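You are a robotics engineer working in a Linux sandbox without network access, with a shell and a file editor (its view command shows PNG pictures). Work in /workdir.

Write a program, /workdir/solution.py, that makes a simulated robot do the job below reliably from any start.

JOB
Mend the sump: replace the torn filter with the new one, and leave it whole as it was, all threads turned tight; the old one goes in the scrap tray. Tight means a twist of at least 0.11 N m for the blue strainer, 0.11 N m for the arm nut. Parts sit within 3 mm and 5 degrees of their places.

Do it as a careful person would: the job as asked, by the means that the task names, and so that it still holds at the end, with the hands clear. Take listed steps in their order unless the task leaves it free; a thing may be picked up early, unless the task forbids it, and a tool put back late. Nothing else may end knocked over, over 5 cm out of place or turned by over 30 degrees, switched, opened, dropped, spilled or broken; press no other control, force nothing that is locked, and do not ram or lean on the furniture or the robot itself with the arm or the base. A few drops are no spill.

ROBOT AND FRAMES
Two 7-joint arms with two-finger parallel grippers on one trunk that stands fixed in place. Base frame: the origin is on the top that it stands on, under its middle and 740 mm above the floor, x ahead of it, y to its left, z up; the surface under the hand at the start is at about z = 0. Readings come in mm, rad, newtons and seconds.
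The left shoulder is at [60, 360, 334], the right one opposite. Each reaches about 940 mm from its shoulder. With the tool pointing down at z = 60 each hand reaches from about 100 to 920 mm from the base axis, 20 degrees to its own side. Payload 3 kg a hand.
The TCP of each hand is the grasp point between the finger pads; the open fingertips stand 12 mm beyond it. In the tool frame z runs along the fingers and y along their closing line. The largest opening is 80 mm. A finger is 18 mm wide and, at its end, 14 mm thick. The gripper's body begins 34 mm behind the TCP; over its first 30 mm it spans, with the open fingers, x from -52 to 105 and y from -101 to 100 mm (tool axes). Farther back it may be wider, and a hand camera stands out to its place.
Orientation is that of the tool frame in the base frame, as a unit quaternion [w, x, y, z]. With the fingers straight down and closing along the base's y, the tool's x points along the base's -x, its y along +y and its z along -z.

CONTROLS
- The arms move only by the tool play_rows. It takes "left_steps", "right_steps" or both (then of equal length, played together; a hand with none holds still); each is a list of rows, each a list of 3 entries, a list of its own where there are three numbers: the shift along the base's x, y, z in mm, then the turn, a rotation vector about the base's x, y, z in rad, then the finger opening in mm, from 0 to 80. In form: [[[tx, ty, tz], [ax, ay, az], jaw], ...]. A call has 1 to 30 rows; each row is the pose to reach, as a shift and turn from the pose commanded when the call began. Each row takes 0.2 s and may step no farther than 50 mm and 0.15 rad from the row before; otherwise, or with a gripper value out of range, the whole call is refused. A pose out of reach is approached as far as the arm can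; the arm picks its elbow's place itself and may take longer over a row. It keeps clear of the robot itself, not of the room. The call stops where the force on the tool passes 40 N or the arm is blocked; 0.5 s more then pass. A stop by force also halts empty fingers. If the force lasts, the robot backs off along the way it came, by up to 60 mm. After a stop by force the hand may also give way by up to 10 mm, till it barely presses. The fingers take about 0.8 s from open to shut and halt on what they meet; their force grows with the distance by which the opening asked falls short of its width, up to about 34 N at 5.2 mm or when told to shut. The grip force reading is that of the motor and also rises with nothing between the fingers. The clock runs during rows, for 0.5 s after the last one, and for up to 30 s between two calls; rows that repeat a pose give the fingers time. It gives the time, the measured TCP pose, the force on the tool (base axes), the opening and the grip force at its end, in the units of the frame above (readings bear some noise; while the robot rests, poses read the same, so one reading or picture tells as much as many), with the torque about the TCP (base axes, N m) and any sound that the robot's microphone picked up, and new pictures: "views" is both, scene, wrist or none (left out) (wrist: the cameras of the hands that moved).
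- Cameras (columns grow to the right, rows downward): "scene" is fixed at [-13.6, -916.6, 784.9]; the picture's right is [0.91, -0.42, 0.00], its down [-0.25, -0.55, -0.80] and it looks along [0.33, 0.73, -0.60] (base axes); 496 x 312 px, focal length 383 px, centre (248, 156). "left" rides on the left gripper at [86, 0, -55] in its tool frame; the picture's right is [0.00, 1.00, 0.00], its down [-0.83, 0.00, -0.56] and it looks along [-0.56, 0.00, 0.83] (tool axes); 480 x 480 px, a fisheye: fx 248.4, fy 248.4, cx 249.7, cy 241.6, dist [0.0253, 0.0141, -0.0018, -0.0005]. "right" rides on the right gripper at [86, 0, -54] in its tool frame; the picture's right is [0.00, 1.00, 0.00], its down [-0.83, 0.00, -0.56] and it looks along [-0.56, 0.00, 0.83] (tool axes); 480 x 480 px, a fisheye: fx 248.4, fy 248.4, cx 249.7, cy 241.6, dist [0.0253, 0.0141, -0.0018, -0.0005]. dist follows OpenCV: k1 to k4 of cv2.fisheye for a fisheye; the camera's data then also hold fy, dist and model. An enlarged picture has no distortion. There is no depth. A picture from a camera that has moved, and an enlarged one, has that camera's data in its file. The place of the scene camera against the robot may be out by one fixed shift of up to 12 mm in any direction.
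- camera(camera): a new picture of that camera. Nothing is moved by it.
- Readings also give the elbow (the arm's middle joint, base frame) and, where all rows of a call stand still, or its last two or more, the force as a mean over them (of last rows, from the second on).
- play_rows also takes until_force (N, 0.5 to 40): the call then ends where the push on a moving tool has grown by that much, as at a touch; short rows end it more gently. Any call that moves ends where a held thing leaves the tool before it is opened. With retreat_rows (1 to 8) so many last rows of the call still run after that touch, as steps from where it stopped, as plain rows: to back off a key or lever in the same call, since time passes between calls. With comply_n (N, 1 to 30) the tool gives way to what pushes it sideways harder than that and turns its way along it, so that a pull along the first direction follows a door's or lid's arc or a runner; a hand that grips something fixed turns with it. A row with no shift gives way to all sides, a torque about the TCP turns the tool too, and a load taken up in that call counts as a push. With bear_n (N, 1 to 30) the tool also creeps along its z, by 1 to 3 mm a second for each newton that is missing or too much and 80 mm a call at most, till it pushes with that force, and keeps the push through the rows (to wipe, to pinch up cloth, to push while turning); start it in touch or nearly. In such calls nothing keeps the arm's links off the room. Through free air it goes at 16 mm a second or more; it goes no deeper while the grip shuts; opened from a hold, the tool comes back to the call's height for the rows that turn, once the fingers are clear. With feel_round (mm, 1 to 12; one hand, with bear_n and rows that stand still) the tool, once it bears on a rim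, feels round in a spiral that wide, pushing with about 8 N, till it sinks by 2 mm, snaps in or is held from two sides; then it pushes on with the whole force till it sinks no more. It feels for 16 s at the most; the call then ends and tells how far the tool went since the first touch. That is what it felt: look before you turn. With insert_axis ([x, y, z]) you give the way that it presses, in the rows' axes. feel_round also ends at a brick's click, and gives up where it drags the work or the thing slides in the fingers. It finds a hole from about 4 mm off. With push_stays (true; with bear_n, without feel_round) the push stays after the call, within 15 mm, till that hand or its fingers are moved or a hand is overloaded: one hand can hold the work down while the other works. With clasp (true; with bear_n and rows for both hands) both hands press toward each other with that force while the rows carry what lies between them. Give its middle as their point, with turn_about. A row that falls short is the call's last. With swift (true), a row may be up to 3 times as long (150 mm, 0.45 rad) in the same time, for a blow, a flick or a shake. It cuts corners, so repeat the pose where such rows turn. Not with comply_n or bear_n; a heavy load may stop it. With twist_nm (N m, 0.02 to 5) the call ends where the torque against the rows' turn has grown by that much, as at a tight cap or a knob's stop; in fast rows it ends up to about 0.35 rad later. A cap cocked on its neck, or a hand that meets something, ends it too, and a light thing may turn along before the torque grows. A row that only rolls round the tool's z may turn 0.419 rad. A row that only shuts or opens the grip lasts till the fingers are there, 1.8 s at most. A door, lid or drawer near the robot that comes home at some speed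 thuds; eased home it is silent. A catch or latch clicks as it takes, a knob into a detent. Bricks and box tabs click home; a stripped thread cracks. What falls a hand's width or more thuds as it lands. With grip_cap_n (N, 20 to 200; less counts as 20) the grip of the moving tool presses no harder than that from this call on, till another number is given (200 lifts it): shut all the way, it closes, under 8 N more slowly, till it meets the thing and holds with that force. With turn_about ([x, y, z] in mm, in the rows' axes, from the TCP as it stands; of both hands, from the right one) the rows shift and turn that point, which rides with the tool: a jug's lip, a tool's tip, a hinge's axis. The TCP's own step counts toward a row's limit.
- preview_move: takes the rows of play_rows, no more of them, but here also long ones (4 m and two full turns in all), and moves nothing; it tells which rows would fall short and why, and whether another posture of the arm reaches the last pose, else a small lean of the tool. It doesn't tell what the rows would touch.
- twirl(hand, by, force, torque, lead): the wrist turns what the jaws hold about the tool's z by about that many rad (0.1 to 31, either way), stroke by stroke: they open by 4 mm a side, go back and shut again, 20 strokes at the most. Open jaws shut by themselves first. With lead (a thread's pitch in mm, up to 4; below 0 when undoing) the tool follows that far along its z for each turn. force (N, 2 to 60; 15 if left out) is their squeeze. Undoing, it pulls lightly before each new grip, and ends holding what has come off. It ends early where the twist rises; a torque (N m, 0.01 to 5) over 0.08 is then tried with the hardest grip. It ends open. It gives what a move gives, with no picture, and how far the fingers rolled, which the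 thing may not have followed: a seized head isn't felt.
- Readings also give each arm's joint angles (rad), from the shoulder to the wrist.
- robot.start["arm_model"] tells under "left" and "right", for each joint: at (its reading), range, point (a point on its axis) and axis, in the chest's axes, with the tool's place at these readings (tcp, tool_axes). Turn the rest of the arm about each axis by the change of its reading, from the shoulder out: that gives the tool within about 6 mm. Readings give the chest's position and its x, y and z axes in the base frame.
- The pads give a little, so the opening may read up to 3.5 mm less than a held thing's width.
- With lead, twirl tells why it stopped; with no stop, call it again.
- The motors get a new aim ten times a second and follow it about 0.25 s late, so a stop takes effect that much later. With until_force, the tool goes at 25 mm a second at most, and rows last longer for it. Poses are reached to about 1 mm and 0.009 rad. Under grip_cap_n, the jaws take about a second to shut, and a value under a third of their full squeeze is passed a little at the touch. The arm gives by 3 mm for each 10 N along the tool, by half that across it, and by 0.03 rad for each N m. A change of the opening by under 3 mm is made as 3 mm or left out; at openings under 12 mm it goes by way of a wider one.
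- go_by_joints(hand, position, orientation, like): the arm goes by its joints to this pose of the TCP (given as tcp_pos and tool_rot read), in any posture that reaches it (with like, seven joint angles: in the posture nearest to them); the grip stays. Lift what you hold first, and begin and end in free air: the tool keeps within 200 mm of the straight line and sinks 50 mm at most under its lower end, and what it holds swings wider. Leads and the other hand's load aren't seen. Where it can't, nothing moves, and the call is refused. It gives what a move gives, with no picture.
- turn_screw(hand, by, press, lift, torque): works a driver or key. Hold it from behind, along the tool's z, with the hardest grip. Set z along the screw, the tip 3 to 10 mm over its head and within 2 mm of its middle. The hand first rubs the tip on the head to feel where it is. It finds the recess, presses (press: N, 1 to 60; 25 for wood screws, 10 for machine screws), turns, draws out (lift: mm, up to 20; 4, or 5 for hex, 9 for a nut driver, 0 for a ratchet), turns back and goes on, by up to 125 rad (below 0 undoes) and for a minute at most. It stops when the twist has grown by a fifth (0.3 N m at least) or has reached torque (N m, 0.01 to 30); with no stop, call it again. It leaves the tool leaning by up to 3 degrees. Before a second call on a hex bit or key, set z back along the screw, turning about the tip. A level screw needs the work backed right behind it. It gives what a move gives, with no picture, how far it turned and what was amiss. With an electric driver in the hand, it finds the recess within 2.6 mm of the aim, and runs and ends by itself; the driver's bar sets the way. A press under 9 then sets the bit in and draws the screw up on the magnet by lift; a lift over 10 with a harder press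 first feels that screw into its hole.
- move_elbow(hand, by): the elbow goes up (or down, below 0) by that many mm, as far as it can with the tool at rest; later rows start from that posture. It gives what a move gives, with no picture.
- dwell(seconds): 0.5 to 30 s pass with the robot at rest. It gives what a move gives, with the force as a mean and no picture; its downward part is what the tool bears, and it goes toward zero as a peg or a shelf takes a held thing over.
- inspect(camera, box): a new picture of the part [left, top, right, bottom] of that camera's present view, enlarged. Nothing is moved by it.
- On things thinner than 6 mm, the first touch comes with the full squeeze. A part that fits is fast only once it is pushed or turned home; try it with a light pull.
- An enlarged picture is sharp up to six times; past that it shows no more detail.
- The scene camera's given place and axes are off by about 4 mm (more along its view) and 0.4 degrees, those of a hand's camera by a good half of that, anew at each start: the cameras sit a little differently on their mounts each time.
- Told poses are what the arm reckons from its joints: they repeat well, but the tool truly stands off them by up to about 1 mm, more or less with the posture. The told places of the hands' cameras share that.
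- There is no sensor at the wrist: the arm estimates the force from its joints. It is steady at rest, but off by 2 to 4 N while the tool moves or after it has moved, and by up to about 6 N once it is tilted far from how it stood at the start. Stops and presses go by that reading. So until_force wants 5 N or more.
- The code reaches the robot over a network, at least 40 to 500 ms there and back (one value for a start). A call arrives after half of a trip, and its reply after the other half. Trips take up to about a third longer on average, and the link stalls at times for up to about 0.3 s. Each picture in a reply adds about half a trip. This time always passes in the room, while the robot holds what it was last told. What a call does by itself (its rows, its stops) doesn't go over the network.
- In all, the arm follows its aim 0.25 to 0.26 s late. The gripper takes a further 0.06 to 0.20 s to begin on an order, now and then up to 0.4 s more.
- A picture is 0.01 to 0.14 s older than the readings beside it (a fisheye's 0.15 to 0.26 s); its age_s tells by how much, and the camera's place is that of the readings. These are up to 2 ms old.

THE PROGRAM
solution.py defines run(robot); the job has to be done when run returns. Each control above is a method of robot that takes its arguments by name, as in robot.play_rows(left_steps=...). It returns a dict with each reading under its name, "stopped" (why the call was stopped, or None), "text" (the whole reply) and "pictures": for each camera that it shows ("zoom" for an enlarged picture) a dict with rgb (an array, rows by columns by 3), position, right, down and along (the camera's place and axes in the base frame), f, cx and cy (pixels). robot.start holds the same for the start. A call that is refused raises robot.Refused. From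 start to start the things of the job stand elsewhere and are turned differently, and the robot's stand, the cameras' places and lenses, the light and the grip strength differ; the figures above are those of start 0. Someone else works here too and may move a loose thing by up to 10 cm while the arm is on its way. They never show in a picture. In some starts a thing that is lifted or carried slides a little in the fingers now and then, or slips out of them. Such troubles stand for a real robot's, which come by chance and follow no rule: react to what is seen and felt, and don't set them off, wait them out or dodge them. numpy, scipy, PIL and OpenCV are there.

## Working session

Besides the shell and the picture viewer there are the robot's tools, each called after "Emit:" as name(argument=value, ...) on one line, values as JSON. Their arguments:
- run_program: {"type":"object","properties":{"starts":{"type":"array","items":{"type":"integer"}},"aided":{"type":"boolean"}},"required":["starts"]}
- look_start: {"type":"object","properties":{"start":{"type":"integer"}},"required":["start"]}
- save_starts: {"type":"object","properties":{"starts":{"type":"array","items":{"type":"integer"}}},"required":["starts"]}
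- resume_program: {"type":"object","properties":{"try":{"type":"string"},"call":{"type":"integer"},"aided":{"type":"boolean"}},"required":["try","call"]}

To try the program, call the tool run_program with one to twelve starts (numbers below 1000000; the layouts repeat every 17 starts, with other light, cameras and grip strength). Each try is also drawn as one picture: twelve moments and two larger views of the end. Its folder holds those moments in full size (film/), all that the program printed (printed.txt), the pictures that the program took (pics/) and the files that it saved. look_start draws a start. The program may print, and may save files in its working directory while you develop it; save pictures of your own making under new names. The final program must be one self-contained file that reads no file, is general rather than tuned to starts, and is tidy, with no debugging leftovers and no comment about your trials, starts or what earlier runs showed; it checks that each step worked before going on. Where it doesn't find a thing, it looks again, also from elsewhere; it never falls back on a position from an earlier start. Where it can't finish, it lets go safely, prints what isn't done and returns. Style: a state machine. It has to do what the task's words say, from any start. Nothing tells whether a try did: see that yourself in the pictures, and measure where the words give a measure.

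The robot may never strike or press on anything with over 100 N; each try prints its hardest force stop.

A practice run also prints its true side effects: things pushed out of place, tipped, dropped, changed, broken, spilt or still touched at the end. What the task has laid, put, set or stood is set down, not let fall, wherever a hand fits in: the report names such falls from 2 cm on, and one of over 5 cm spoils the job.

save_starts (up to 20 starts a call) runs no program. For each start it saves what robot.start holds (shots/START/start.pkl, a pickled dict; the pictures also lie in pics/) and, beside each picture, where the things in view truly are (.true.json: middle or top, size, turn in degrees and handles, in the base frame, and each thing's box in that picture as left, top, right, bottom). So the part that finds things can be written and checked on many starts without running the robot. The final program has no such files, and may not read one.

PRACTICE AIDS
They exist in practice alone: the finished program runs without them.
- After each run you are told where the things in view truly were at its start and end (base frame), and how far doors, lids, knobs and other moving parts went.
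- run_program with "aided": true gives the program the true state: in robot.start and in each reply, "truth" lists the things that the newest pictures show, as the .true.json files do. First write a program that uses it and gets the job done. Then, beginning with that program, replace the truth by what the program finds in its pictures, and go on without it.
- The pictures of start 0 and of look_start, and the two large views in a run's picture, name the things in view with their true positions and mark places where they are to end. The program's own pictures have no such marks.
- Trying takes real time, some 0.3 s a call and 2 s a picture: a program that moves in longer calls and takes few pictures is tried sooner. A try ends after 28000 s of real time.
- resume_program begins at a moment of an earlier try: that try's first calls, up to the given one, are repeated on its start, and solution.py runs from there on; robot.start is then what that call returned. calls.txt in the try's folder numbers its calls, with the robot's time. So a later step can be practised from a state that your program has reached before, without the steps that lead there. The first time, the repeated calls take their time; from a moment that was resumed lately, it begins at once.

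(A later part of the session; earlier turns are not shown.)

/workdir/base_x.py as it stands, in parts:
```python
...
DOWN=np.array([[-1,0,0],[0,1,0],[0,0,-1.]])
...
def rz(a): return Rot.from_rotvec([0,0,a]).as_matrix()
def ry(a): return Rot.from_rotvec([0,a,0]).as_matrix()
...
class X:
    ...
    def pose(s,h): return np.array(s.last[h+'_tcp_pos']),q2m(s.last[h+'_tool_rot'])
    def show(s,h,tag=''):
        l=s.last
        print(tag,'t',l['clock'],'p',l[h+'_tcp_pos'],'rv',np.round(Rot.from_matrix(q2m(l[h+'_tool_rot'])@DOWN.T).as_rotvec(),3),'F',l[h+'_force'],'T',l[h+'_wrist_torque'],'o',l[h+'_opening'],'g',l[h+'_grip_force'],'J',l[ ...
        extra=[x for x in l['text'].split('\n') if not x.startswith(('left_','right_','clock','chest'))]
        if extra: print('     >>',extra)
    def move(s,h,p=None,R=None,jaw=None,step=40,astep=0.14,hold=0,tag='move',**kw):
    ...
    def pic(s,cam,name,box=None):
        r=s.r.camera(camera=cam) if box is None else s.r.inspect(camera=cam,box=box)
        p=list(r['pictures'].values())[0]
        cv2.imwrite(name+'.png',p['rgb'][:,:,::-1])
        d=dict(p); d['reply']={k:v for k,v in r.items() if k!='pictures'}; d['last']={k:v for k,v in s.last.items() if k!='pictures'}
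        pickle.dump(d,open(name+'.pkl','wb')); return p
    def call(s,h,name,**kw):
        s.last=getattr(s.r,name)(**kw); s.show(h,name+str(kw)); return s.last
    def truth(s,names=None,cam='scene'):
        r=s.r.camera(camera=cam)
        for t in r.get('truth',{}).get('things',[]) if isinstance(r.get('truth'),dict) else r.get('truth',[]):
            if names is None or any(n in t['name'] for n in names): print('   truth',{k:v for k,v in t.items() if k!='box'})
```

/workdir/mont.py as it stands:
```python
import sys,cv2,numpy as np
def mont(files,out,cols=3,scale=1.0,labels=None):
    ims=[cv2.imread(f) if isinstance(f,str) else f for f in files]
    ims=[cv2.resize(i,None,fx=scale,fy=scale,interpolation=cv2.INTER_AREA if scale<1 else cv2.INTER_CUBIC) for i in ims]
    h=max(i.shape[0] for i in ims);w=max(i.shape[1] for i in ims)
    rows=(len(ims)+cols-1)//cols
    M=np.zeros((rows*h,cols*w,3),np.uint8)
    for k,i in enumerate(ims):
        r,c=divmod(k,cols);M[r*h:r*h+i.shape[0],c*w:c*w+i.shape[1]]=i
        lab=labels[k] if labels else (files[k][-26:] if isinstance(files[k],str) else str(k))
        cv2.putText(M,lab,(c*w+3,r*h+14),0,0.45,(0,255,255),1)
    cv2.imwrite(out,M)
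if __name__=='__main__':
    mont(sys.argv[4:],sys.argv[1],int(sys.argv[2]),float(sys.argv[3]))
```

```bash
cd /workdir/runs/004_start0; cat calls.txt; tail -5 printed.txt; python3 -c "
import pickle;d=pickle.load(open('n1.pkl','rb'));print(d['last']['text'], d['last'].keys())";  python3 ../../mont.py /workdir/tmp/a.png 2 1.3 n0.png n1.png
```

```text
1 2.2 s play_rows
2 3.8 s play_rows
3 3.8 s camera
4 5.8 s play_rows
5 5.9 s camera
6 42.0 s twirl
7 42.0 s camera
8 75.8 s twirl
9 75.8 s camera
10 138.3 s twirl
11 138.3 s camera
12 138.4 s camera
   truth {'name': 'arm nut', 'centre': [320.0, -95.0, 149.0], 'size': [32.0, 32.0, 21.0], 'yaw': 82.0, 'tilt': 0, 'foot_top_z': [138.0, 159.0]}
twirl{'hand': 'left', 'by': -25, 'lead': -2, 'force': 30} t 138.3 p [320.0, -95.0, 156.6] rv [ 0.016 -0.004  0.549] F [2.1, 0.3, 0.3] T [0.01, 0.1, -0.04] o 48.4 g 0.0 J [0.771, 0.216, 0.279, 2.302, -0.112, 0.651, 1.682] stop None
     >> ['fingers rolled: -13.265', 'strokes: 5']
   truth {'name': 'spray arm', 'centre': [320.0, -95.0, 123.0], 'size': [300.0, 40.0, 22.0], 'yaw': -90.0, 'tilt': 0, 'foot_top_z': [112.0, 134.0]}
   truth {'name': 'arm nut', 'centre': [320.0, -95.0, 153.0], 'size': [32.0, 32.0, 21.0], 'yaw': 122.0, 'tilt': 0, 'foot_top_z': [143.0, 164.0]}
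clock: 138.3
left_tcp_pos: [320.0, -95.0, 156.6]
left_tool_rot: [0.002, -0.271, 0.962, 0.008]
left_force: [2.1, 0.3, 0.3]
left_mean force: [2.06, 0.35, 0.33]
left_wrist_torque: [0.01, 0.1, -0.04]
left_opening: 48.4
left_grip_force: 0.0
left_joint angles: [0.771, 0.216, 0.279, 2.302, -0.112, 0.651, 1.682]
left_elbow: [148.1, 243.1, 625.9]
right_tcp_pos: [441.2, -454.6, 409.6]
right_tool_rot: [0.0, -0.001, 1.0, 0.0]
right_force: [-0.3, -0.8, -0.3]
right_mean force: [-0.21, -0.76, -0.29]
right_wrist_torque: [0.09, -0.06, 0.01]
right_opening: 80.0
right_grip_force: 0.0
right_joint angles: [-0.204, -0.524, -0.033, 2.388, -0.016, 1.278, -0.23]
right_elbow: [-24.9, -345.0, 648.9]
chest position: [0.1, -0.1, 334.2]
chest axes: [[1.0, 0.0, 0.0], [0.0, 1.0, 0.0], [0.0, 0.0, 1.0]]
fingers rolled: -13.265
strokes: 5 dict_keys(['stopped', 'text', 'clock', 'left_tcp_pos', 'left_tool_rot', 'left_force', 'left_mean force', 'left_wrist_torque', 'left_opening', 'left_grip_force', 'left_joint angles', 'left_elbow', 'right_tcp_pos', 'right_tool_rot', 'right_force', 'right_mean force', 'right_wrist_torque', 'right_opening', 'right_grip_force', 'right_joint angles', 'right_elbow', 'chest position', 'chest axes', 'fingers rolled', 'strokes', 'truth'])
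```

View /workdir/tmp/a.png

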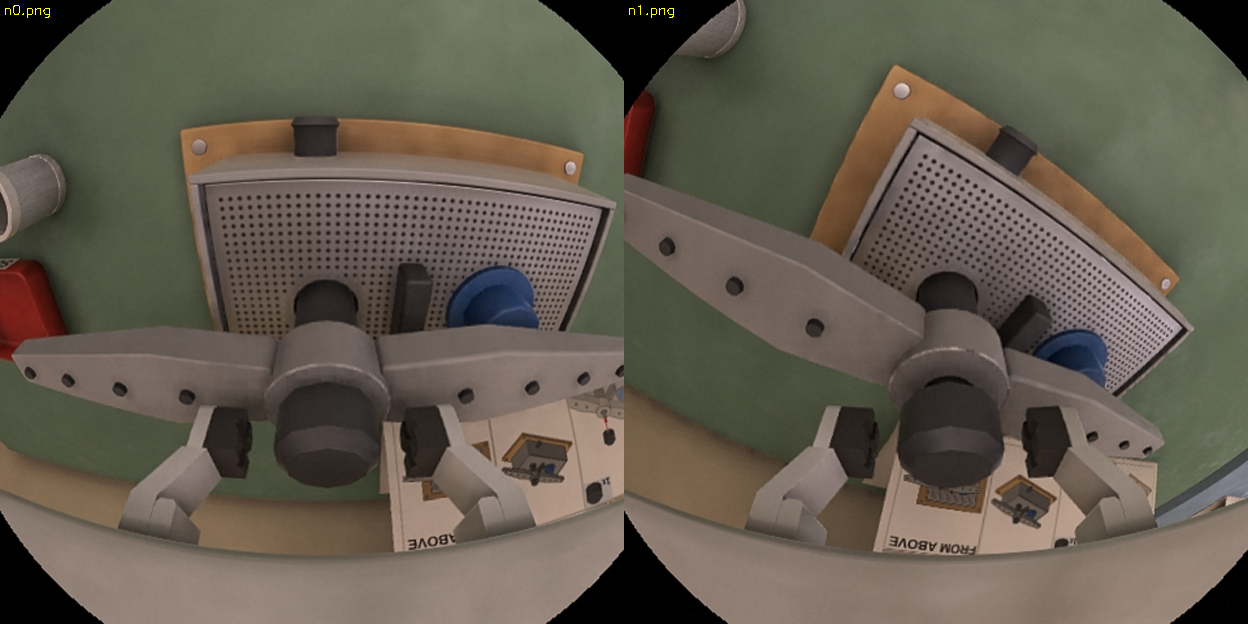

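```bash
cd /workdir; sed -i "s/if not x.startswith(('left_','right_','clock','chest'))\]/if not x.startswith(('left_','right_','clock','chest')) and 'joints allow' not in x]/" base_x.py; cat base_x.py > solution.py; cat >> solution.py <<'E'
def run(robot):
    x=X(robot);L='left'
    x.call(L,'twirl',hand=L,by=-12,lead=-2,force=30)
    x.truth(['nut'],L)
    x.pic(L,'n1')
    if x.last['left_opening']>40:
        x.call(L,'twirl',hand=L,by=-12,lead=-2,force=30)
        x.truth(['nut'],L)
        x.pic(L,'n2')
E
```

```text
(no output)
```

Emit:
resume_program(try="004_start0", call=10, aided=true)

```text
start 0: the program ran to its end; ended at 219 s after 6 calls; force stops 0; side effects: dw nut is still touched; picture: runs/005_start0/film.png
truly, at the start (base frame, mm): filter middle [252.0, -309.0, 29.0], turned 118.0 degrees; steel screen middle [320.0, -50.0, 81.0], turned -90.0 degrees; spray arm middle [320.0, -95.0, 123.0], turned -90.0 degrees; blue strainer middle [320.0, -10.0, 72.0], turned -90.0 degrees; arm nut middle [320.0, -95.0, 146.0], turned -90.0 degrees; scrap tray top [361.0, -405.0, 4.0], turned -95.0 degrees; sump leaflet middle [564.0, 181.0, 133.0], turned -84.0 degrees; scrap tray middle [361.0, -405.0, 14.0], turned -95.0 degrees
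truly, at the end (base frame, mm): filter middle [252.0, -309.0, 29.0], turned 118.0 degrees; steel screen middle [320.0, -50.0, 81.0], turned -90.0 degrees; spray arm middle [320.0, -95.0, 123.0], turned -90.0 degrees; blue strainer middle [320.0, -10.0, 72.0], turned -90.0 degrees; arm nut middle [320.0, -95.0, 163.0], turned -51.0 degrees; scrap tray top [361.0, -405.0, 4.0], turned -95.0 degrees; scrap tray middle [361.0, -405.0, 14.0], turned -95.0 degrees; sump leaflet middle [564.0, 181.0, 133.0], turned -84.0 degrees
twirl{'hand': 'left', 'by': -12, 'lead': -2, 'force': 30} t 200.7 p [320.1, -95.1, 160.0] rv [-0.006  0.006 -0.014] F [1.4, 0.3, 0.9] T [0.13, 0.16, 0.03] o 48.4 g 0.0 J [0.693, 0.208, 0.353, 2.313, -0.11, 0.634, 1.114] stop None
     >> ['fingers rolled: -12.008', 'strokes: 5']
   truth {'name': 'arm nut', 'centre': [320.0, -95.0, 157.0], 'size': [32.0, 32.0, 21.0], 'yaw': 89.0, 'tilt': 0, 'foot_top_z': [146.0, 167.0]}
twirl{'hand': 'left', 'by': -12, 'lead': -2, 'force': 30} t 218.8 p [319.9, -94.4, 165.8] rv [-0.004  0.004  0.685] F [0.8, 1.8, 0.1] T [-0.05, 0.04, -0.09] o 31.4 g 29.8 J [0.771, 0.188, 0.276, 2.316, -0.077, 0.641, 1.791] stop it has come off its thread and is still held
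     >> ['fingers rolled: -3.84', 'strokes: 2', 'stopped: it has come off its thread and is still held']
   truth {'name': 'arm nut', 'centre': [320.0, -95.0, 163.0], 'size': [32.0, 32.0, 21.0], 'yaw': -51.0, 'tilt': 0, 'foot_top_z': [152.0, 173.0]}
```

```bash
cd /workdir; cat runs/005_start0/calls.txt | tail -8; cat base_x.py > solution.py; cat >> solution.py <<'E'
def run(robot):
    x=X(robot);L='left'; x.jaw[L]=0
    p,R=x.pose(L)
    x.move(L,p+[0,0,30])
    x.move(L,[200,130,200],DOWN)
    x.move(L,[200,130,30],DOWN)
    x.move(L,[200,130,8],DOWN,until_force=6,step=4)
    x.truth(['nut'],L)
    x.move(L,jaw=50,hold=2)
    x.move(L,[200,130,200],DOWN)
    x.truth(['nut'],L)
    x.move(L,[320,-95,200],DOWN,jaw=60)
    x.pic(L,'a0'); x.pic(L,'a0z',[150,120,350,320])
    x.move(L,[320,-95,200],rz(-math.pi/2)@DOWN,jaw=60)
    x.pic(L,'a1')
    x.move(L,[320,-95,126],hold=2)
    x.pic(L,'a2')
    x.move(L,jaw=0,hold=3)
    x.truth(['arm'],L)
    x.move(L,[320,-95,190],step=8)
    x.truth(['arm'],L)
    x.pic(L,'a3')
    x.move(L,[170,-20,190])
    x.move(L,[170,-20,30])
    x.move(L,[170,-20,8],until_force=6,step=4)
    x.truth(['arm'],L)
    x.move(L,jaw=60,hold=2)
    x.truth(['arm'],L)
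    x.move(L,[170,-20,200])
    x.pic(L,'a4')
    x.move(L,[320,-50,200],DOWN)
    x.pic(L,'a5'); x.pic(L,'a5z',[130,100,370,340])
    x.move(L,[270,-50,150],ry(-0.5)@DOWN)
    x.pic(L,'a6'); x.pic(L,'a6z',[130,120,370,360])
    x.move(L,[320,-50,200],DOWN)
E
```

```text
9 75.8 s camera
10 138.3 s twirl
11 200.7 s twirl
12 200.8 s camera
13 200.9 s camera
14 218.8 s twirl
15 218.8 s camera
16 218.9 s camera
```

Emit:
resume_program(try="005_start0", call=14, aided=true)

```text
start 0: the program ran to its end; ended at 254 s after 35 calls; force stops 1, the hardest at 67 N; side effects: none; picture: runs/006_start0/film.png
truly, at the start (base frame, mm): filter middle [252.0, -309.0, 29.0], turned 118.0 degrees; steel screen middle [320.0, -50.0, 81.0], turned -90.0 degrees; spray arm middle [320.0, -95.0, 123.0], turned -90.0 degrees; blue strainer middle [320.0, -10.0, 72.0], turned -90.0 degrees; arm nut middle [320.0, -95.0, 146.0], turned -90.0 degrees; scrap tray top [361.0, -405.0, 4.0], turned -95.0 degrees; sump leaflet middle [564.0, 181.0, 133.0], turned -84.0 degrees; scrap tray middle [361.0, -405.0, 14.0], turned -95.0 degrees
truly, at the end (base frame, mm): filter middle [252.0, -309.0, 29.0], turned 118.0 degrees; steel screen middle [320.0, -50.0, 81.0], turned -90.0 degrees; spray arm middle [182.0, -21.0, 11.0], turned -88.0 degrees; blue strainer middle [320.0, -10.0, 72.0], turned -90.0 degrees; arm nut middle [202.0, 130.0, 11.0], turned -93.0 degrees; scrap tray top [361.0, -405.0, 4.0], turned -95.0 degrees; sump leaflet middle [564.0, 181.0, 133.0], turned -84.0 degrees; scrap tray middle [361.0, -405.0, 14.0], turned -95.0 degrees
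w the measured one
     >> ['stops so far: 1, the hardest at 67 N', 'stopped in row 5 (left hand): the force on the tool passed its limit at 67 N (the readings are from after the stop); the commanded pose is now the measured one']
move t 244.2 p [169.6, -20.5, 43.0] rv [ 0.004  0.    -1.564] F [1.7, 0.7, -0.5] T [-0.01, 0.03, 0.08] o 39.8 g 33.9 J [-0.791, -0.485, 2.297, 2.611, 1.086, 0.401, -1.045] stop stopped in row 2 (left hand): the force on the tool changed by as much as was asked; the commanded pose now lies on the row's line, as far along as the tool got
     >> ['stops so far: 1, the hardest at 67 N', "stopped in row 2 (left hand): the force on the tool changed by as much as was asked; the commanded pose now lies on the row's line, as far along as the tool got"]
   truth {'name': 'spray arm', 'centre': [169.0, -20.0, 40.0], 'size': [300.0, 40.0, 22.0], 'yaw': -90.0, 'tilt': 0, 'foot_top_z': [29.0, 51.0]}
   truth {'name': 'arm nut', 'centre': [200.0, 129.0, 11.0], 'size': [32.0, 32.0, 21.0], 'yaw': -90.0, 'tilt': 0, 'foot_top_z': [0.0, 21.0]}
move t 245.8 p [169.0, -20.7, 43.1] rv [ 0.002  0.007 -1.565] F [1.1, 1.2, 2.7] T [-0.03, -0.02, -0.06] o 59.9 g 0.0 J [-0.791, -0.483, 2.293, 2.609, 1.079, 0.412, -1.045] stop None
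     >> ['stops so far: 1, the hardest at 67 N']
   truth {'name': 'spray arm', 'centre': [182.0, -21.0, 11.0], 'size': [300.0, 40.0, 22.0], 'yaw': -88.0, 'tilt': 0, 'foot_top_z': [0.0, 22.0]}
   truth {'name': 'arm nut', 'centre': [202.0, 130.0, 11.0], 'size': [32.0, 32.0, 21.0], 'yaw': -93.0, 'tilt': 0, 'foot_top_z': [0.0, 21.0]}
move t 247.4 p [170.6, -19.8, 199.3] rv [-0.002  0.004 -1.574] F [-0.3, 1.6, -2.4] T [-0.08, 0.0, -0.03] o 59.9 g 0.0 J [0.18, -0.517, 1.171, 2.672, 0.681, 0.817, -0.782] stop None
     >> ['stops so far: 1, the hardest at 67 N']
move t 250.5 p [320.2, -50.5, 200.0] rv [0.    0.004 0.   ] F [-1.5, 0.0, -0.6] T [0.11, -0.16, 0.0] o 59.9 g 0.0 J [-0.614, -0.628, 1.599, 2.368, 0.817, 0.942, 0.433] stop None
     >> ['stops so far: 1, the hardest at 67 N']
move t 252.7 p [269.6, -49.5, 150.2] rv [-0.006 -0.501  0.002] F [0.0, -0.9, 0.0] T [0.24, 0.04, -0.13] o 59.9 g 0.1 J [-0.391, -0.693, 1.78, 2.623, 0.574, 0.332, 0.93] stop None
     >> ['stops so far: 1, the hardest at 67 N']
move t 254.3 p [319.7, -50.0, 200.1] rv [ 0.     0.    -0.006] F [1.0, 0.9, -2.0] T [-0.04, 0.03, -0.03] o 59.9 g 0.0 J [-0.625, -0.319, 1.641, 2.409, 0.469, 0.766, 0.663] stop None
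     >> ['stops so far: 1, the hardest at 67 N']
```

```bash
cd /workdir/runs/006_start0; cut -c1-260 printed.txt | head -24; python3 ../../mont.py /workdir/tmp/a.png 3 1.2 a0z.png a2.png a3.png a5z.png a6z.png a4.png
```

```text
move t 219.6 p [319.8, -94.9, 196.7] rv [-0.004  0.004  0.688] F [0.8, 0.4, -0.6] T [0.04, 0.12, -0.08] o 31.4 g 29.5 J [0.766, 0.126, 0.286, 2.302, -0.047, 0.714, 1.77] stop None
move t 222.1 p [200.1, 130.8, 198.9] rv [-0.004  0.002 -0.002] F [1.2, 0.6, 1.0] T [0.1, 0.16, -0.02] o 31.4 g 29.6 J [0.326, -0.969, 0.911, 3.032, 0.862, 1.037, 0.421] stop None
move t 223.6 p [200.0, 129.6, 29.7] rv [-0.004  0.002 -0.004] F [0.7, -0.9, 0.1] T [0.14, 0.01, 0.0] o 31.4 g 29.7 J [-0.436, -0.75, 1.986, 2.89, 1.712, 0.682, -0.073] stop None
move t 225.5 p [200.4, 129.7, 14.0] rv [ 0.004 -0.004  0.006] F [1.1, 0.5, 2.3] T [0.04, 0.02, 0.08] o 31.4 g 29.4 J [-0.497, -0.799, 2.072, 2.859, 1.778, 0.696, -0.096] stop stopped in row 6 (left hand): the force on the tool changed by as much as was asked; 
     >> ["stopped in row 6 (left hand): the force on the tool changed by as much as was asked; the commanded pose now lies on the row's line, as far along as the tool got"]
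   truth {'name': 'arm nut', 'centre': [200.0, 129.0, 11.0], 'size': [32.0, 32.0, 21.0], 'yaw': -90.0, 'tilt': 0, 'foot_top_z': [0.0, 21.0]}
move t 226.9 p [200.3, 129.6, 13.8] rv [ 0.004 -0.004  0.006] F [1.1, 1.3, 2.0] T [0.0, -0.01, 0.03] o 50.4 g 0.0 J [-0.497, -0.801, 2.072, 2.859, 1.778, 0.696, -0.096] stop None
move t 228.5 p [199.6, 130.5, 199.4] rv [ 0.002 -0.002  0.   ] F [0.3, -0.6, -3.6] T [0.15, 0.12, -0.08] o 50.4 g 0.1 J [0.215, -1.096, 1.037, 3.012, 0.983, 1.166, 0.337] stop None
   truth {'name': 'arm nut', 'centre': [200.0, 129.0, 11.0], 'size': [32.0, 32.0, 21.0], 'yaw': -90.0, 'tilt': 0, 'foot_top_z': [0.0, 21.0]}
move t 230.5 p [320.1, -95.5, 200.8] rv [ 0.006  0.002 -0.002] F [0.6, 2.6, 1.0] T [-0.25, 0.02, 0.0] o 60.4 g 0.1 J [-0.716, -0.749, 1.688, 2.224, 0.897, 1.042, 0.445] stop None
move t 233.7 p [320.1, -94.5, 199.6] rv [-0.004  0.007 -1.574] F [0.9, 1.0, -0.9] T [0.03, 0.02, -0.02] o 60.4 g 0.0 J [-0.819, -0.428, 1.847, 2.264, 0.569, 0.846, -0.923] stop None
move t 235.2 p [320.3, -95.4, 126.0] rv [-0.004  0.007 -1.571] F [-1.7, -0.3, -0.9] T [0.14, -0.16, -0.06] o 60.4 g 0.2 J [-1.028, -0.555, 2.101, 2.264, 0.756, 0.733, -1.037] stop None
move t 237.0 p [320.3, -95.3, 125.9] rv [-0.007  0.009 -1.571] F [-1.5, -0.2, -0.7] T [0.12, -0.12, -0.05] o 39.8 g 33.8 J [-1.028, -0.553, 2.101, 2.264, 0.756, 0.735, -1.037] stop None
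   truth {'name': 'spray arm', 'centre': [320.0, -95.0, 123.0], 'size': [300.0, 40.0, 22.0], 'yaw': -90.0, 'tilt': 0, 'foot_top_z': [112.0, 134.0]}
   truth {'name': 'arm nut', 'centre': [200.0, 129.0, 11.0], 'size': [32.0, 32.0, 21.0], 'yaw': -90.0, 'tilt': 0, 'foot_top_z': [0.0, 21.0]}
move t 239.5 p [319.3, -95.0, 190.1] rv [-0.007  0.009 -1.571] F [1.7, 1.4, -3.6] T [-0.01, 0.14, -0.14] o 39.8 g 34.0 J [-0.85, -0.44, 1.885, 2.267, 0.592, 0.829, -0.932] stop None
   truth {'name': 'spray arm', 'centre': [320.0, -95.0, 187.0], 'size': [300.0, 40.0, 22.0], 'yaw': -90.0, 'tilt': 0, 'foot_top_z': [176.0, 198.0]}
   truth {'name': 'arm nut', 'centre': [200.0, 129.0, 11.0], 'size': [32.0, 32.0, 21.0], 'yaw': -90.0, 'tilt': 0, 'foot_top_z': [0.0, 21.0]}
move t 241.3 p [171.4, -20.0, 190.4] rv [-0.004  0.007 -1.569] F [1.9, 2.1, 0.1] T [-0.08, 0.01, -0.03] o 39.8 g 34.0 J [0.124, -0.527, 1.236, 2.672, 0.728, 0.808, -0.812] stop None
move t 243.2 p [169.4, -20.4, 43.2] rv [-0.004  0.004 -1.568] F [-0.5, 2.2, 0.9] T [-0.12, -0.25, 0.07] o 39.8 g 34.0 J [-0.796, -0.48, 2.299, 2.609, 1.086, 0.407, -1.056] stop stopped in row 5 (left hand): the force on the tool passed its limit at 67 N (the r
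     >> ['stops so far: 1, the hardest at 67 N', 'stopped in row 5 (left hand): the force on the tool passed its limit at 67 N (the readings are from after the stop); the commanded pose is now the measured one']
move t 244.2 p [169.6, -20.5, 43.0] rv [ 0.004  0.    -1.564] F [1.7, 0.7, -0.5] T [-0.01, 0.03, 0.08] o 39.8 g 33.9 J [-0.791, -0.485, 2.297, 2.611, 1.086, 0.401, -1.045] stop stopped in row 2 (left hand): the force on the tool changed by as much as was asked
     >> ['stops so far: 1, the hardest at 67 N', "stopped in row 2 (left hand): the force on the tool changed by as much as was asked; the commanded pose now lies on the row's line, as far along as the tool got"]
   truth {'name': 'spray arm', 'centre': [169.0, -20.0, 40.0], 'size': [300.0, 40.0, 22.0], 'yaw': -90.0, 'tilt': 0, 'foot_top_z': [29.0, 51.0]}
```

View /workdir/tmp/a.png

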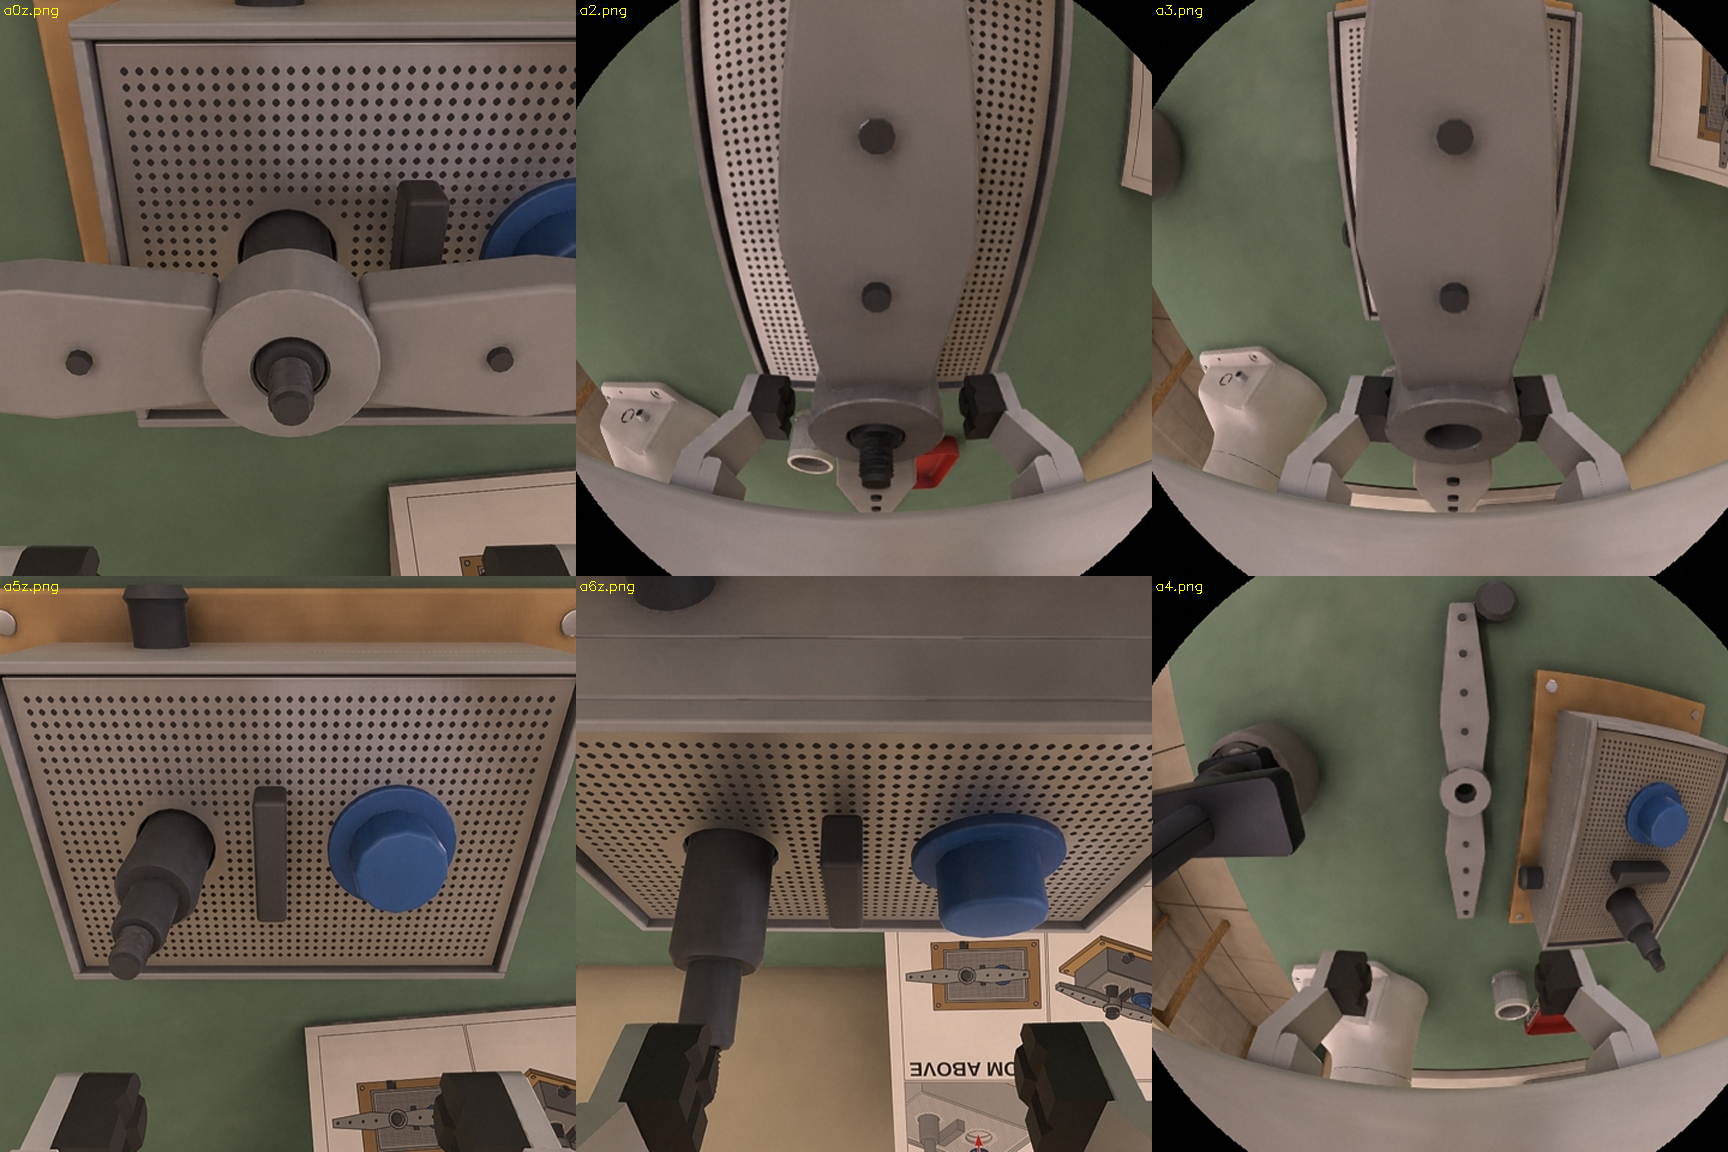

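```bash
cd /workdir; cat > kin_x.py <<'E'
import numpy as np,pickle
from scipy.spatial.transform import Rotation as Rot
d=pickle.load(open('shots/0/start.pkl','rb'))
for h in('left','right'):
    m=d['arm_model'][h]
    P=np.array(m['point']);A=np.array(m['axis']);A/=np.linalg.norm(A,axis=1)[:,None]
    def fk(q):
        R=np.eye(3);t=np.zeros(3);pts=[];ax=[]
        for i in range(7):
            pts.append(R@P[i]+t);ax.append(R@A[i])
            Ri=Rot.from_rotvec(A[i]*(q[i]-m['at'][i])).as_matrix()
            t=t+R@(P[i]-Ri@P[i]);R=R@Ri
        return np.array(pts),np.array(ax),R@m['tcp']+t,R@np.array(m['tool_axes']).T
    pts,ax,p,R=fk(np.zeros(7));print(h);print(np.round(pts,1));print(np.round(ax,2));print(np.round(p,1),np.round(R,2))
    pts,ax,p,R=fk([0,0,0,3.03687,0,0,0]);print('min',np.linalg.norm(pts[4]-pts[0]))
    if h=='left': print(fk([-0.497, -0.799, 2.072, 2.859, 1.778, 0.696, -0.096])[2]+[0,0,334.2])
E
python3 kin_x.py; cat base_x.py > solution.py; cat >> solution.py <<'E'
def run(robot):
    x=X(robot);L='left'
    x.move(L,[320,-10,200],rz(-math.pi/2-0.8)@DOWN,jaw=50)
    x.move(L,[320,-10,130])
    x.move(L,[320,-10,92],step=6,hold=2,until_force=8)
    x.pic(L,'b0')
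    x.move(L,jaw=0,hold=3)
    a=-math.pi/2-0.8
    for i in range(12):
        a+=0.03
        x.move(L,[320,-10,92],rz(a)@DOWN,hold=2,tag='tw')
    x.truth(['strainer'],L)
    x.move(L,[320,-10,92.5],rz(-math.pi/2+0.8)@DOWN,hold=2)
    x.truth(['strainer'],L)
    x.pic(L,'b1')
E
```

```text
left
[[ 60.  360.    0. ]
 [ 60.  360.    0. ]
 [ 60.  360.  316. ]
 [142.5 360.  316.1]
 [ 60.  360.  700. ]
 [ 60.  360.  700. ]
 [-28.  360.  807.1]]
[[ 0.  0. -1.]
 [ 0.  1.  0.]
 [-0.  0. -1.]
 [ 0.  1.  0.]
 [-0.  0. -1.]
 [-0.  1.  0.]
 [-0. -0. -1.]]
[-28.  360.  907.1] [[ 1. -0.  0.]
 [ 0.  1.  0.]
 [-0. -0.  1.]]
min 212.50245408027925
[199.92831746 129.87442545  14.16885943]
right
[[  60.  -360.     0. ]
 [  60.  -360.     0. ]
 [  60.1 -360.   316. ]
 [ 142.5 -360.   316.1]
 [  60.  -360.   700. ]
 [  60.  -360.   700. ]
 [ -28.  -360.   807.1]]
[[ 0.  0.  1.]
 [ 0.  1.  0.]
 [ 0. -0.  1.]
 [ 0.  1.  0.]
 [ 0.  0.  1.]
 [ 0.  1. -0.]
 [ 0. -0.  1.]]
[ -28.  -360.   907.1] [[ 1.  0.  0.]
 [-0.  1. -0.]
 [-0.  0.  1.]]
min 212.54275173923995
```

Emit:
resume_program(try="006_start0", call=49, aided=true)

```text
start 0: the program ran to its end; ended at 281 s after 21 calls; force stops 1, the hardest at 67 N; side effects: dw basket is still touched; picture: runs/007_start0/film.png
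truly, at the start (base frame, mm): filter middle [252.0, -309.0, 29.0], turned 118.0 degrees; steel screen middle [320.0, -50.0, 81.0], turned -90.0 degrees; spray arm middle [320.0, -95.0, 123.0], turned -90.0 degrees; blue strainer middle [320.0, -10.0, 72.0], turned -90.0 degrees; arm nut middle [320.0, -95.0, 146.0], turned -90.0 degrees; scrap tray top [361.0, -405.0, 4.0], turned -95.0 degrees; sump leaflet middle [564.0, 181.0, 133.0], turned -84.0 degrees; scrap tray middle [361.0, -405.0, 14.0], turned -95.0 degrees
truly, at the end (base frame, mm): filter middle [252.0, -309.0, 29.0], turned 118.0 degrees; steel screen middle [320.0, -50.0, 81.0], turned -90.0 degrees; spray arm middle [182.0, -21.0, 11.0], turned -88.0 degrees; blue strainer middle [320.0, -10.0, 73.0], turned 1.0 degrees; arm nut middle [202.0, 130.0, 11.0], turned -93.0 degrees; scrap tray top [361.0, -405.0, 4.0], turned -95.0 degrees; sump leaflet middle [564.0, 181.0, 133.0], turned -84.0 degrees; scrap tray middle [361.0, -405.0, 14.0], turned -95.0 degrees
1, 0.799, 2.531, -0.562, 0.443, -0.888] stop None
     >> ['stops so far: 1, the hardest at 67 N']
tw t 269.5 p [320.2, -9.5, 92.1] rv [ 0.005 -0.    -2.22 ] F [5.8, 10.1, 2.1] T [-0.24, -0.04, 0.03] o 32.5 g 34.8 J [0.077, 0.319, 0.794, 2.531, -0.557, 0.443, -0.862] stop None
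     >> ['stops so far: 1, the hardest at 67 N']
tw t 270.6 p [320.2, -9.4, 92.1] rv [-0.005 -0.    -2.192] F [5.4, 10.3, 1.1] T [-0.18, -0.15, -0.1] o 32.5 g 33.9 J [0.075, 0.319, 0.796, 2.531, -0.543, 0.44, -0.848] stop None
     >> ['stops so far: 1, the hardest at 67 N']
tw t 271.8 p [320.1, -9.4, 92.1] rv [-2.000e-03 -0.000e+00 -2.161e+00] F [5.0, 13.9, 5.8] T [-0.2, -0.03, -0.11] o 32.5 g 34.0 J [0.082, 0.316, 0.789, 2.531, -0.539, 0.44, -0.82] stop None
     >> ['stops so far: 1, the hardest at 67 N']
tw t 272.9 p [320.1, -9.5, 92.1] rv [-0.    -0.    -2.131] F [3.8, 12.5, 5.7] T [-0.06, -0.11, -0.02] o 32.5 g 34.0 J [0.091, 0.314, 0.782, 2.531, -0.536, 0.44, -0.791] stop None
     >> ['stops so far: 1, the hardest at 67 N']
tw t 274.1 p [320.0, -9.5, 92.1] rv [ 2.000e-03  2.000e-03 -2.103e+00] F [5.2, 15.7, 6.2] T [-0.27, -0.02, 0.01] o 32.5 g 34.0 J [0.099, 0.312, 0.775, 2.531, -0.532, 0.442, -0.763] stop None
     >> ['stops so far: 1, the hardest at 67 N']
tw t 275.3 p [320.0, -9.5, 92.1] rv [-0.000e+00  2.000e-03 -2.068e+00] F [0.4, 17.2, 6.3] T [-0.1, -0.32, -0.03] o 32.5 g 33.6 J [0.106, 0.309, 0.77, 2.531, -0.525, 0.44, -0.735] stop None
     >> ['stops so far: 1, the hardest at 67 N']
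tw t 276.4 p [320.0, -9.5, 92.2] rv [-0.000e+00  2.000e-03 -2.039e+00] F [0.4, 19.4, 7.2] T [-0.02, -0.43, -0.02] o 32.5 g 34.0 J [0.112, 0.307, 0.764, 2.531, -0.518, 0.44, -0.709] stop None
     >> ['stops so far: 1, the hardest at 67 N']
tw t 277.6 p [320.0, -9.5, 92.2] rv [ 2.000e-03  5.000e-03 -2.007e+00] F [1.1, 19.5, 8.4] T [0.07, -0.18, 0.01] o 32.5 g 33.8 J [0.119, 0.305, 0.759, 2.531, -0.513, 0.44, -0.682] stop None
     >> ['stops so far: 1, the hardest at 67 N']
   truth {'name': 'blue strainer', 'centre': [320.0, -10.0, 72.0], 'size': [50.0, 50.0, 50.0], 'yaw': -69.0, 'tilt': 0, 'foot_top_z': [47.0, 97.0]}
move t 280.4 p [319.3, -9.6, 92.8] rv [ 0.    -0.002 -0.773] F [-0.9, 23.1, 11.1] T [0.07, -0.16, -0.09] o 32.5 g 34.7 J [0.374, 0.244, 0.531, 2.55, -0.323, 0.396, 0.419] stop None
     >> ['stops so far: 1, the hardest at 67 N']
   truth {'name': 'blue strainer', 'centre': [320.0, -10.0, 73.0], 'size': [50.0, 50.0, 50.0], 'yaw': 1.0, 'tilt': 0, 'foot_top_z': [48.0, 98.0]}
```

```bash
cd /workdir; grep -v '>>' runs/007_start0/printed.txt | cut -c1-150 | head -9; cat > base_x.py <<'E'
import numpy as np, cv2, pickle, math, os
from scipy.spatial.transform import Rotation as Rot
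DOWN=np.array([[-1,0,0],[0,1,0],[0,0,-1.]])
def q2m(q): return Rot.from_quat([q[1],q[2],q[3],q[0]]).as_matrix()
def rz(a): return Rot.from_rotvec([0,0,a]).as_matrix()
def ry(a): return Rot.from_rotvec([0,a,0]).as_matrix()
def rx(a): return Rot.from_rotvec([a,0,0]).as_matrix()
def Y(deg): return rz(math.radians(deg))@DOWN
class X:
    def __init__(s,robot):
        s.r=robot; s.last=robot.start; s.jaw={h:(0 if s.last[h+'_grip_force']>5 else s.last[h+'_opening']) for h in('left','right')}; s.n=0
        s.cmd={h:s.pose(h) for h in ('left','right')}; s.quiet=False
    def pose(s,h): return np.array(s.last[h+'_tcp_pos']),q2m(s.last[h+'_tool_rot'])
    def sync(s,h): s.cmd[h]=s.pose(h)
    def show(s,h,tag=''):
        l=s.last
        if s.quiet and not l['stopped']: return
        R=q2m(l[h+'_tool_rot'])
        print(tag,'t',l['clock'],'p',l[h+'_tcp_pos'],'yaw %.1f'%math.degrees(math.atan2(-R[1,0],-R[0,0])),'F',l.get(h+'_mean force',l[h+'_force']),'Tz',l[h+'_wrist_torque'][2],'o',l[h+'_opening'],'g',l[h+'_grip_force'],'J7',l[h+'_joint angles'][6])
        extra=[x[:170] for x in l['text'].split('\n') if not x.startswith(('left_','right_','clock','chest','stops so')) and 'joints allow' not in x]
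        if extra: print('     >>',extra)
    def rows(s,h,poses,tag='rows',**kw):
        p0,R0=s.cmd[h]
        rows=[[list(map(float,np.array(p)-p0)),list(map(float,Rot.from_matrix(R@R0.T).as_rotvec())),float(j)] for p,R,j in poses]
        s.last=s.r.play_rows(**{h+'_steps':rows},**kw); s.show(h,tag)
        s.jaw[h]=poses[-1][2]
        s.cmd[h]=(np.array(poses[-1][0],float),poses[-1][1])
        if s.last['stopped'] or 'bear_n' in kw or 'comply_n' in kw: s.sync(h)
        return s.last
    def move(s,h,p=None,R=None,jaw=None,step=40,astep=0.14,hold=0,tag='move',**kw):
        p0,R0=s.cmd[h]
        p=p0 if p is None else np.array(p,float); R=R0 if R is None else R
        if jaw is not None: s.jaw[h]=jaw
        d=p-p0; a=Rot.from_matrix(R@R0.T).as_rotvec()
        n=max(1,int(np.ceil(max(np.linalg.norm(d)/step,np.linalg.norm(a)/astep))))
        if n+hold>30:
            k=25/n
            s.move(h,p0+d*k,Rot.from_rotvec(a*k).as_matrix()@R0,step=step,astep=astep,tag=tag,**kw)
            if s.last['stopped']: return s.last
            return s.move(h,p,R,step=step,astep=astep,hold=hold,tag=tag,**kw)
        return s.rows(h,[(p0+d*min(i,n)/n,Rot.from_rotvec(a*min(i,n)/n).as_matrix()@R0,s.jaw[h]) for i in range(1,n+1+hold)],tag,**kw)
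    def pic(s,cam,name,box=None):
        r=s.r.camera(camera=cam) if box is None else s.r.inspect(camera=cam,box=box)
        p=list(r['pictures'].values())[0]
        cv2.imwrite(name+'.png',p['rgb'][:,:,::-1])
        d=dict(p); d['reply']={k:v for k,v in r.items() if k!='pictures'}; d['last']={k:v for k,v in s.last.items() if k!='pictures'}
        pickle.dump(d,open(name+'.pkl','wb')); return p
    def call(s,h,name,**kw):
        s.last=getattr(s.r,name)(**kw); s.show(h,name+str(kw)); s.sync(h); return s.last
    def truth(s,names=None,cam='scene'):
        r=s.r.camera(camera=cam)
        for t in r.get('truth',{}).get('things',[]) if isinstance(r.get('truth'),dict) else r.get('truth',[]):
            if names is None or any(n in t['name'] for n in names): print('   truth',t['name'],t.get('centre'),t['yaw'],t.get('tilt'),t.get('foot_top_z'))
E
cat base_x.py > solution.py; cat >> solution.py <<'E'
def run(robot):
    x=X(robot);L='left'
    x.move(L,[320,-10,200],Y(-135),jaw=50)
    x.move(L,[320,-10,130])
    z=92
    x.move(L,[320,-10,z],step=6,hold=2,until_force=8)
    x.move(L,jaw=0,hold=3)
    for i in range(8):
        x.move(L,None,Y(-134+i),hold=3,tag='tw')
    for k in range(22):
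        x.move(L,None,Y(-45),astep=0.3,hold=1,tag='turn')
        x.move(L,[320,-10,z+3],hold=3,tag='pull')
        x.truth(['strainer'],L)
        if x.last['left_mean force'][2]>-3 and k>2 and x.last['left_tcp_pos'][2]>z+2.5: break
        x.quiet=True
        x.move(L,[320,-10,z],hold=1)
        x.move(L,jaw=44,hold=0)
        z+=0.5
        x.move(L,[320,-10,z])
        x.move(L,None,Y(-135),astep=0.4)
        x.move(L,jaw=0,hold=1)
        x.quiet=False
    x.pic(L,'b1')
E
```

```text
move t 258.3 p [320.6, -9.9, 200.5] rv [-0.003 -0.003 -2.368] F [-0.6, 0.9, -0.9] T [0.15, -0.05, -0.07] o 49.9 g 0.1 J [-0.073, -0.141, 1.044, 2.536,
move t 259.3 p [319.7, -10.8, 129.8] rv [ 0.003 -0.005 -2.368] F [0.1, 1.2, -0.2] T [-0.05, 0.1, 0.03] o 49.9 g 0.0 J [-0.103, 0.208, 1.011, 2.55, -0.
move t 261.8 p [320.0, -9.3, 91.9] rv [-0.003 -0.003 -2.366] F [2.1, 1.0, 1.1] T [-0.03, 0.28, 0.0] o 49.9 g 0.1 J [0.042, 0.33, 0.824, 2.529, -0.581,
move t 263.7 p [320.3, -9.5, 92.0] rv [-0.    -0.005 -2.366] F [2.5, 1.0, 0.9] T [-0.09, 0.4, 0.0] o 32.5 g 34.2 J [0.044, 0.332, 0.822, 2.529, -0.581
tw t 264.8 p [320.2, -9.5, 92.0] rv [ 0.003 -0.003 -2.344] F [2.5, 1.7, 1.0] T [-0.13, 0.31, -0.01] o 32.5 g 34.2 J [0.052, 0.328, 0.817, 2.529, -0.57
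tw t 266.0 p [320.2, -9.5, 92.0] rv [ 0.005 -0.003 -2.307] F [4.2, 3.4, 1.0] T [-0.03, 0.14, -0.06] o 32.5 g 34.1 J [0.058, 0.325, 0.81, 2.529, -0.572
tw t 267.1 p [320.2, -9.5, 92.1] rv [ 0.003 -0.    -2.281] F [5.3, 6.7, 0.9] T [-0.2, 0.06, 0.02] o 32.5 g 34.3 J [0.063, 0.323, 0.806, 2.529, -0.567,
tw t 268.3 p [320.2, -9.4, 92.1] rv [ 2.000e-03 -0.000e+00 -2.248e+00] F [5.2, 6.4, 0.8] T [0.01, 0.11, 0.1] o 32.5 g 33.8 J [0.07, 0.321, 0.799, 2.53
tw t 269.5 p [320.2, -9.5, 92.1] rv [ 0.005 -0.    -2.22 ] F [5.8, 10.1, 2.1] T [-0.24, -0.04, 0.03] o 32.5 g 34.8 J [0.077, 0.319, 0.794, 2.531, -0.5
```

Emit:
resume_program(try="006_start0", call=49, aided=true)

```text
start 0: the program ran to its end; ended at 306 s after 40 calls; force stops 0; side effects: dw basket is still touched; picture: runs/008_start0/film.png
truly, at the start (base frame, mm): filter middle [252.0, -309.0, 29.0], turned 118.0 degrees; steel screen middle [320.0, -50.0, 81.0], turned -90.0 degrees; spray arm middle [320.0, -95.0, 123.0], turned -90.0 degrees; blue strainer middle [320.0, -10.0, 72.0], turned -90.0 degrees; arm nut middle [320.0, -95.0, 146.0], turned -90.0 degrees; scrap tray top [361.0, -405.0, 4.0], turned -95.0 degrees; sump leaflet middle [564.0, 181.0, 133.0], turned -84.0 degrees; scrap tray middle [361.0, -405.0, 14.0], turned -95.0 degrees
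truly, at the end (base frame, mm): filter middle [252.0, -309.0, 29.0], turned 118.0 degrees; steel screen middle [320.0, -50.0, 81.0], turned -90.0 degrees; spray arm middle [182.0, -21.0, 11.0], turned -88.0 degrees; blue strainer middle [321.0, -11.0, 78.0], turned -91.0 degrees; arm nut middle [202.0, 130.0, 11.0], turned -93.0 degrees; scrap tray top [361.0, -405.0, 4.0], turned -95.0 degrees; sump leaflet middle [564.0, 181.0, 133.0], turned -84.0 degrees; scrap tray middle [361.0, -405.0, 14.0], turned -95.0 degrees
move t 258.2 p [320.5, -10.0, 200.2] yaw -134.7 F [-0.5, 0.6, -0.8] Tz -0.13 o 49.9 g 0.1 J7 -1.536
move t 259.3 p [321.0, -10.3, 129.9] yaw -134.5 F [0.1, 1.3, 0.8] Tz 0.03 o 49.9 g 0.0 J7 -1.134
move t 261.8 p [320.4, -9.8, 92.2] yaw -134.5 F [1.35, 1.55, 1.51] Tz -0.01 o 49.9 g 0.1 J7 -0.979
move t 263.5 p [320.2, -9.5, 92.1] yaw -134.5 F [1.41, 1.6, 1.74] Tz -0.06 o 32.5 g 33.6 J7 -0.979
tw t 264.9 p [320.2, -9.5, 92.1] yaw -133.6 F [1.53, 1.67, 2.19] Tz -0.06 o 32.5 g 33.6 J7 -0.965
tw t 266.3 p [320.2, -9.5, 92.1] yaw -132.8 F [2.0, 1.74, 2.52] Tz -0.05 o 32.5 g 33.9 J7 -0.953
tw t 267.6 p [320.2, -9.5, 92.2] yaw -131.8 F [1.23, 1.04, 2.64] Tz -0.01 o 32.5 g 33.8 J7 -0.937
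tw t 269.0 p [320.2, -9.5, 92.2] yaw -131.0 F [-2.13, 3.04, 3.85] Tz -0.11 o 32.5 g 34.0 J7 -0.923
tw t 270.4 p [320.2, -9.4, 92.2] yaw -129.9 F [-1.84, 3.4, 3.76] Tz -0.11 o 32.5 g 34.0 J7 -0.909
tw t 271.7 p [320.2, -9.4, 92.2] yaw -129.1 F [-1.94, 3.51, 3.69] Tz -0.01 o 32.5 g 33.8 J7 -0.895
tw t 273.1 p [320.2, -9.4, 92.2] yaw -127.7 F [-2.72, 1.89, 3.12] Tz 0.0 o 32.5 g 33.6 J7 -0.874
tw t 274.4 p [320.2, -9.4, 92.2] yaw -126.7 F [-2.54, 1.99, 2.33] Tz 0.01 o 32.5 g 34.3 J7 -0.86
turn t 276.2 p [319.0, -9.5, 93.2] yaw -44.7 F [-2.6, 3.3, 4.6] Tz 0.03 o 32.5 g 33.7 J7 0.415
pull t 277.6 p [319.0, -9.5, 93.2] yaw -44.7 F [-1.46, 0.9, -4.58] Tz 0.02 o 32.5 g 33.6 J7 0.414
   truth blue strainer [320.0, -10.0, 73.0] 0.0 0 [48.0, 98.0]
turn t 285.2 p [319.4, -9.6, 93.7] yaw -44.9 F [-5.6, 2.6, 2.9] Tz 0.01 o 32.5 g 34.1 J7 0.394
pull t 286.6 p [319.4, -9.7, 93.7] yaw -44.9 F [-3.64, 0.02, -6.21] Tz 0.02 o 32.5 g 33.8 J7 0.394
   truth blue strainer [320.0, -10.0, 74.0] 90.0 0 [49.0, 99.0]
turn t 294.7 p [319.3, -9.7, 93.9] yaw -44.8 F [-2.8, 2.8, 5.1] Tz -0.05 o 32.5 g 33.9 J7 0.387
pull t 296.0 p [319.3, -9.7, 93.9] yaw -44.7 F [-1.37, 0.07, -4.01] Tz -0.03 o 32.5 g 33.5 J7 0.387
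   truth blue strainer [320.0, -10.0, 75.0] 179.0 0 [50.0, 100.0]
turn t 304.2 p [319.7, -9.8, 93.4] yaw -44.4 F [-3.3, 3.2, 0.3] Tz 0.1 o 32.9 g 33.9 J7 0.382
pull t 305.6 p [320.7, -10.2, 96.2] yaw -44.8 F [0.62, 1.73, -1.71] Tz -0.07 o 32.9 g 33.6 J7 0.37
   truth blue strainer [321.0, -11.0, 78.0] -91.0 0 [53.0, 103.0]
```

```bash
cd /workdir; tail -3 runs/008_start0/calls.txt; cat base_x.py > solution.py; cat >> solution.py <<'E'
def run(robot):
    x=X(robot);L='left'
    x.move(L,[320,-10,130],step=6)
    x.move(L,[320,-10,210],step=30)
    x.pic(L,'c0')
    x.move('right',[330,-260,230],Y(90))
    x.pic('right','c1',[150,200,350,400])
    x.move('right',[440,-450,400],Y(0))
    x.move(L,[330,130,210],Y(-90))
    x.move(L,[330,130,55])
    x.move(L,[330,130,38],step=3,until_force=6)
    x.move(L,jaw=50,hold=1)
    x.truth(['strainer'],L)
    x.move(L,[330,130,220])
    x.move(L,[320,-50,220])
    x.pic(L,'c2'); x.pic(L,'c2z',[130,100,370,340])
    print(robot.preview_move(left_steps=[[[0,0,0],[0,0,-3.14],70],[[0,0,-132],[0,0,-3.14],70]])['text'])
    print(robot.preview_move(left_steps=[[[0,0,0],[0,0,3.14],70],[[0,0,-132],[0,0,3.14],70]])['text'])
    x.move(L,None,Y(-180),jaw=60)
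    x.move(L,None,Y(-270),jaw=60)
    print(x.last['left_joint angles'])
    x.pic(L,'c3')
    x.move(L,[320,-50,130],step=20)
    x.move(L,[320,-50,87],step=5,until_force=6)
    print(x.last['left_joint angles'])
    x.pic(L,'c4')
E
```

```text
87 305.6 s play_rows
88 305.7 s camera
89 305.8 s camera
```

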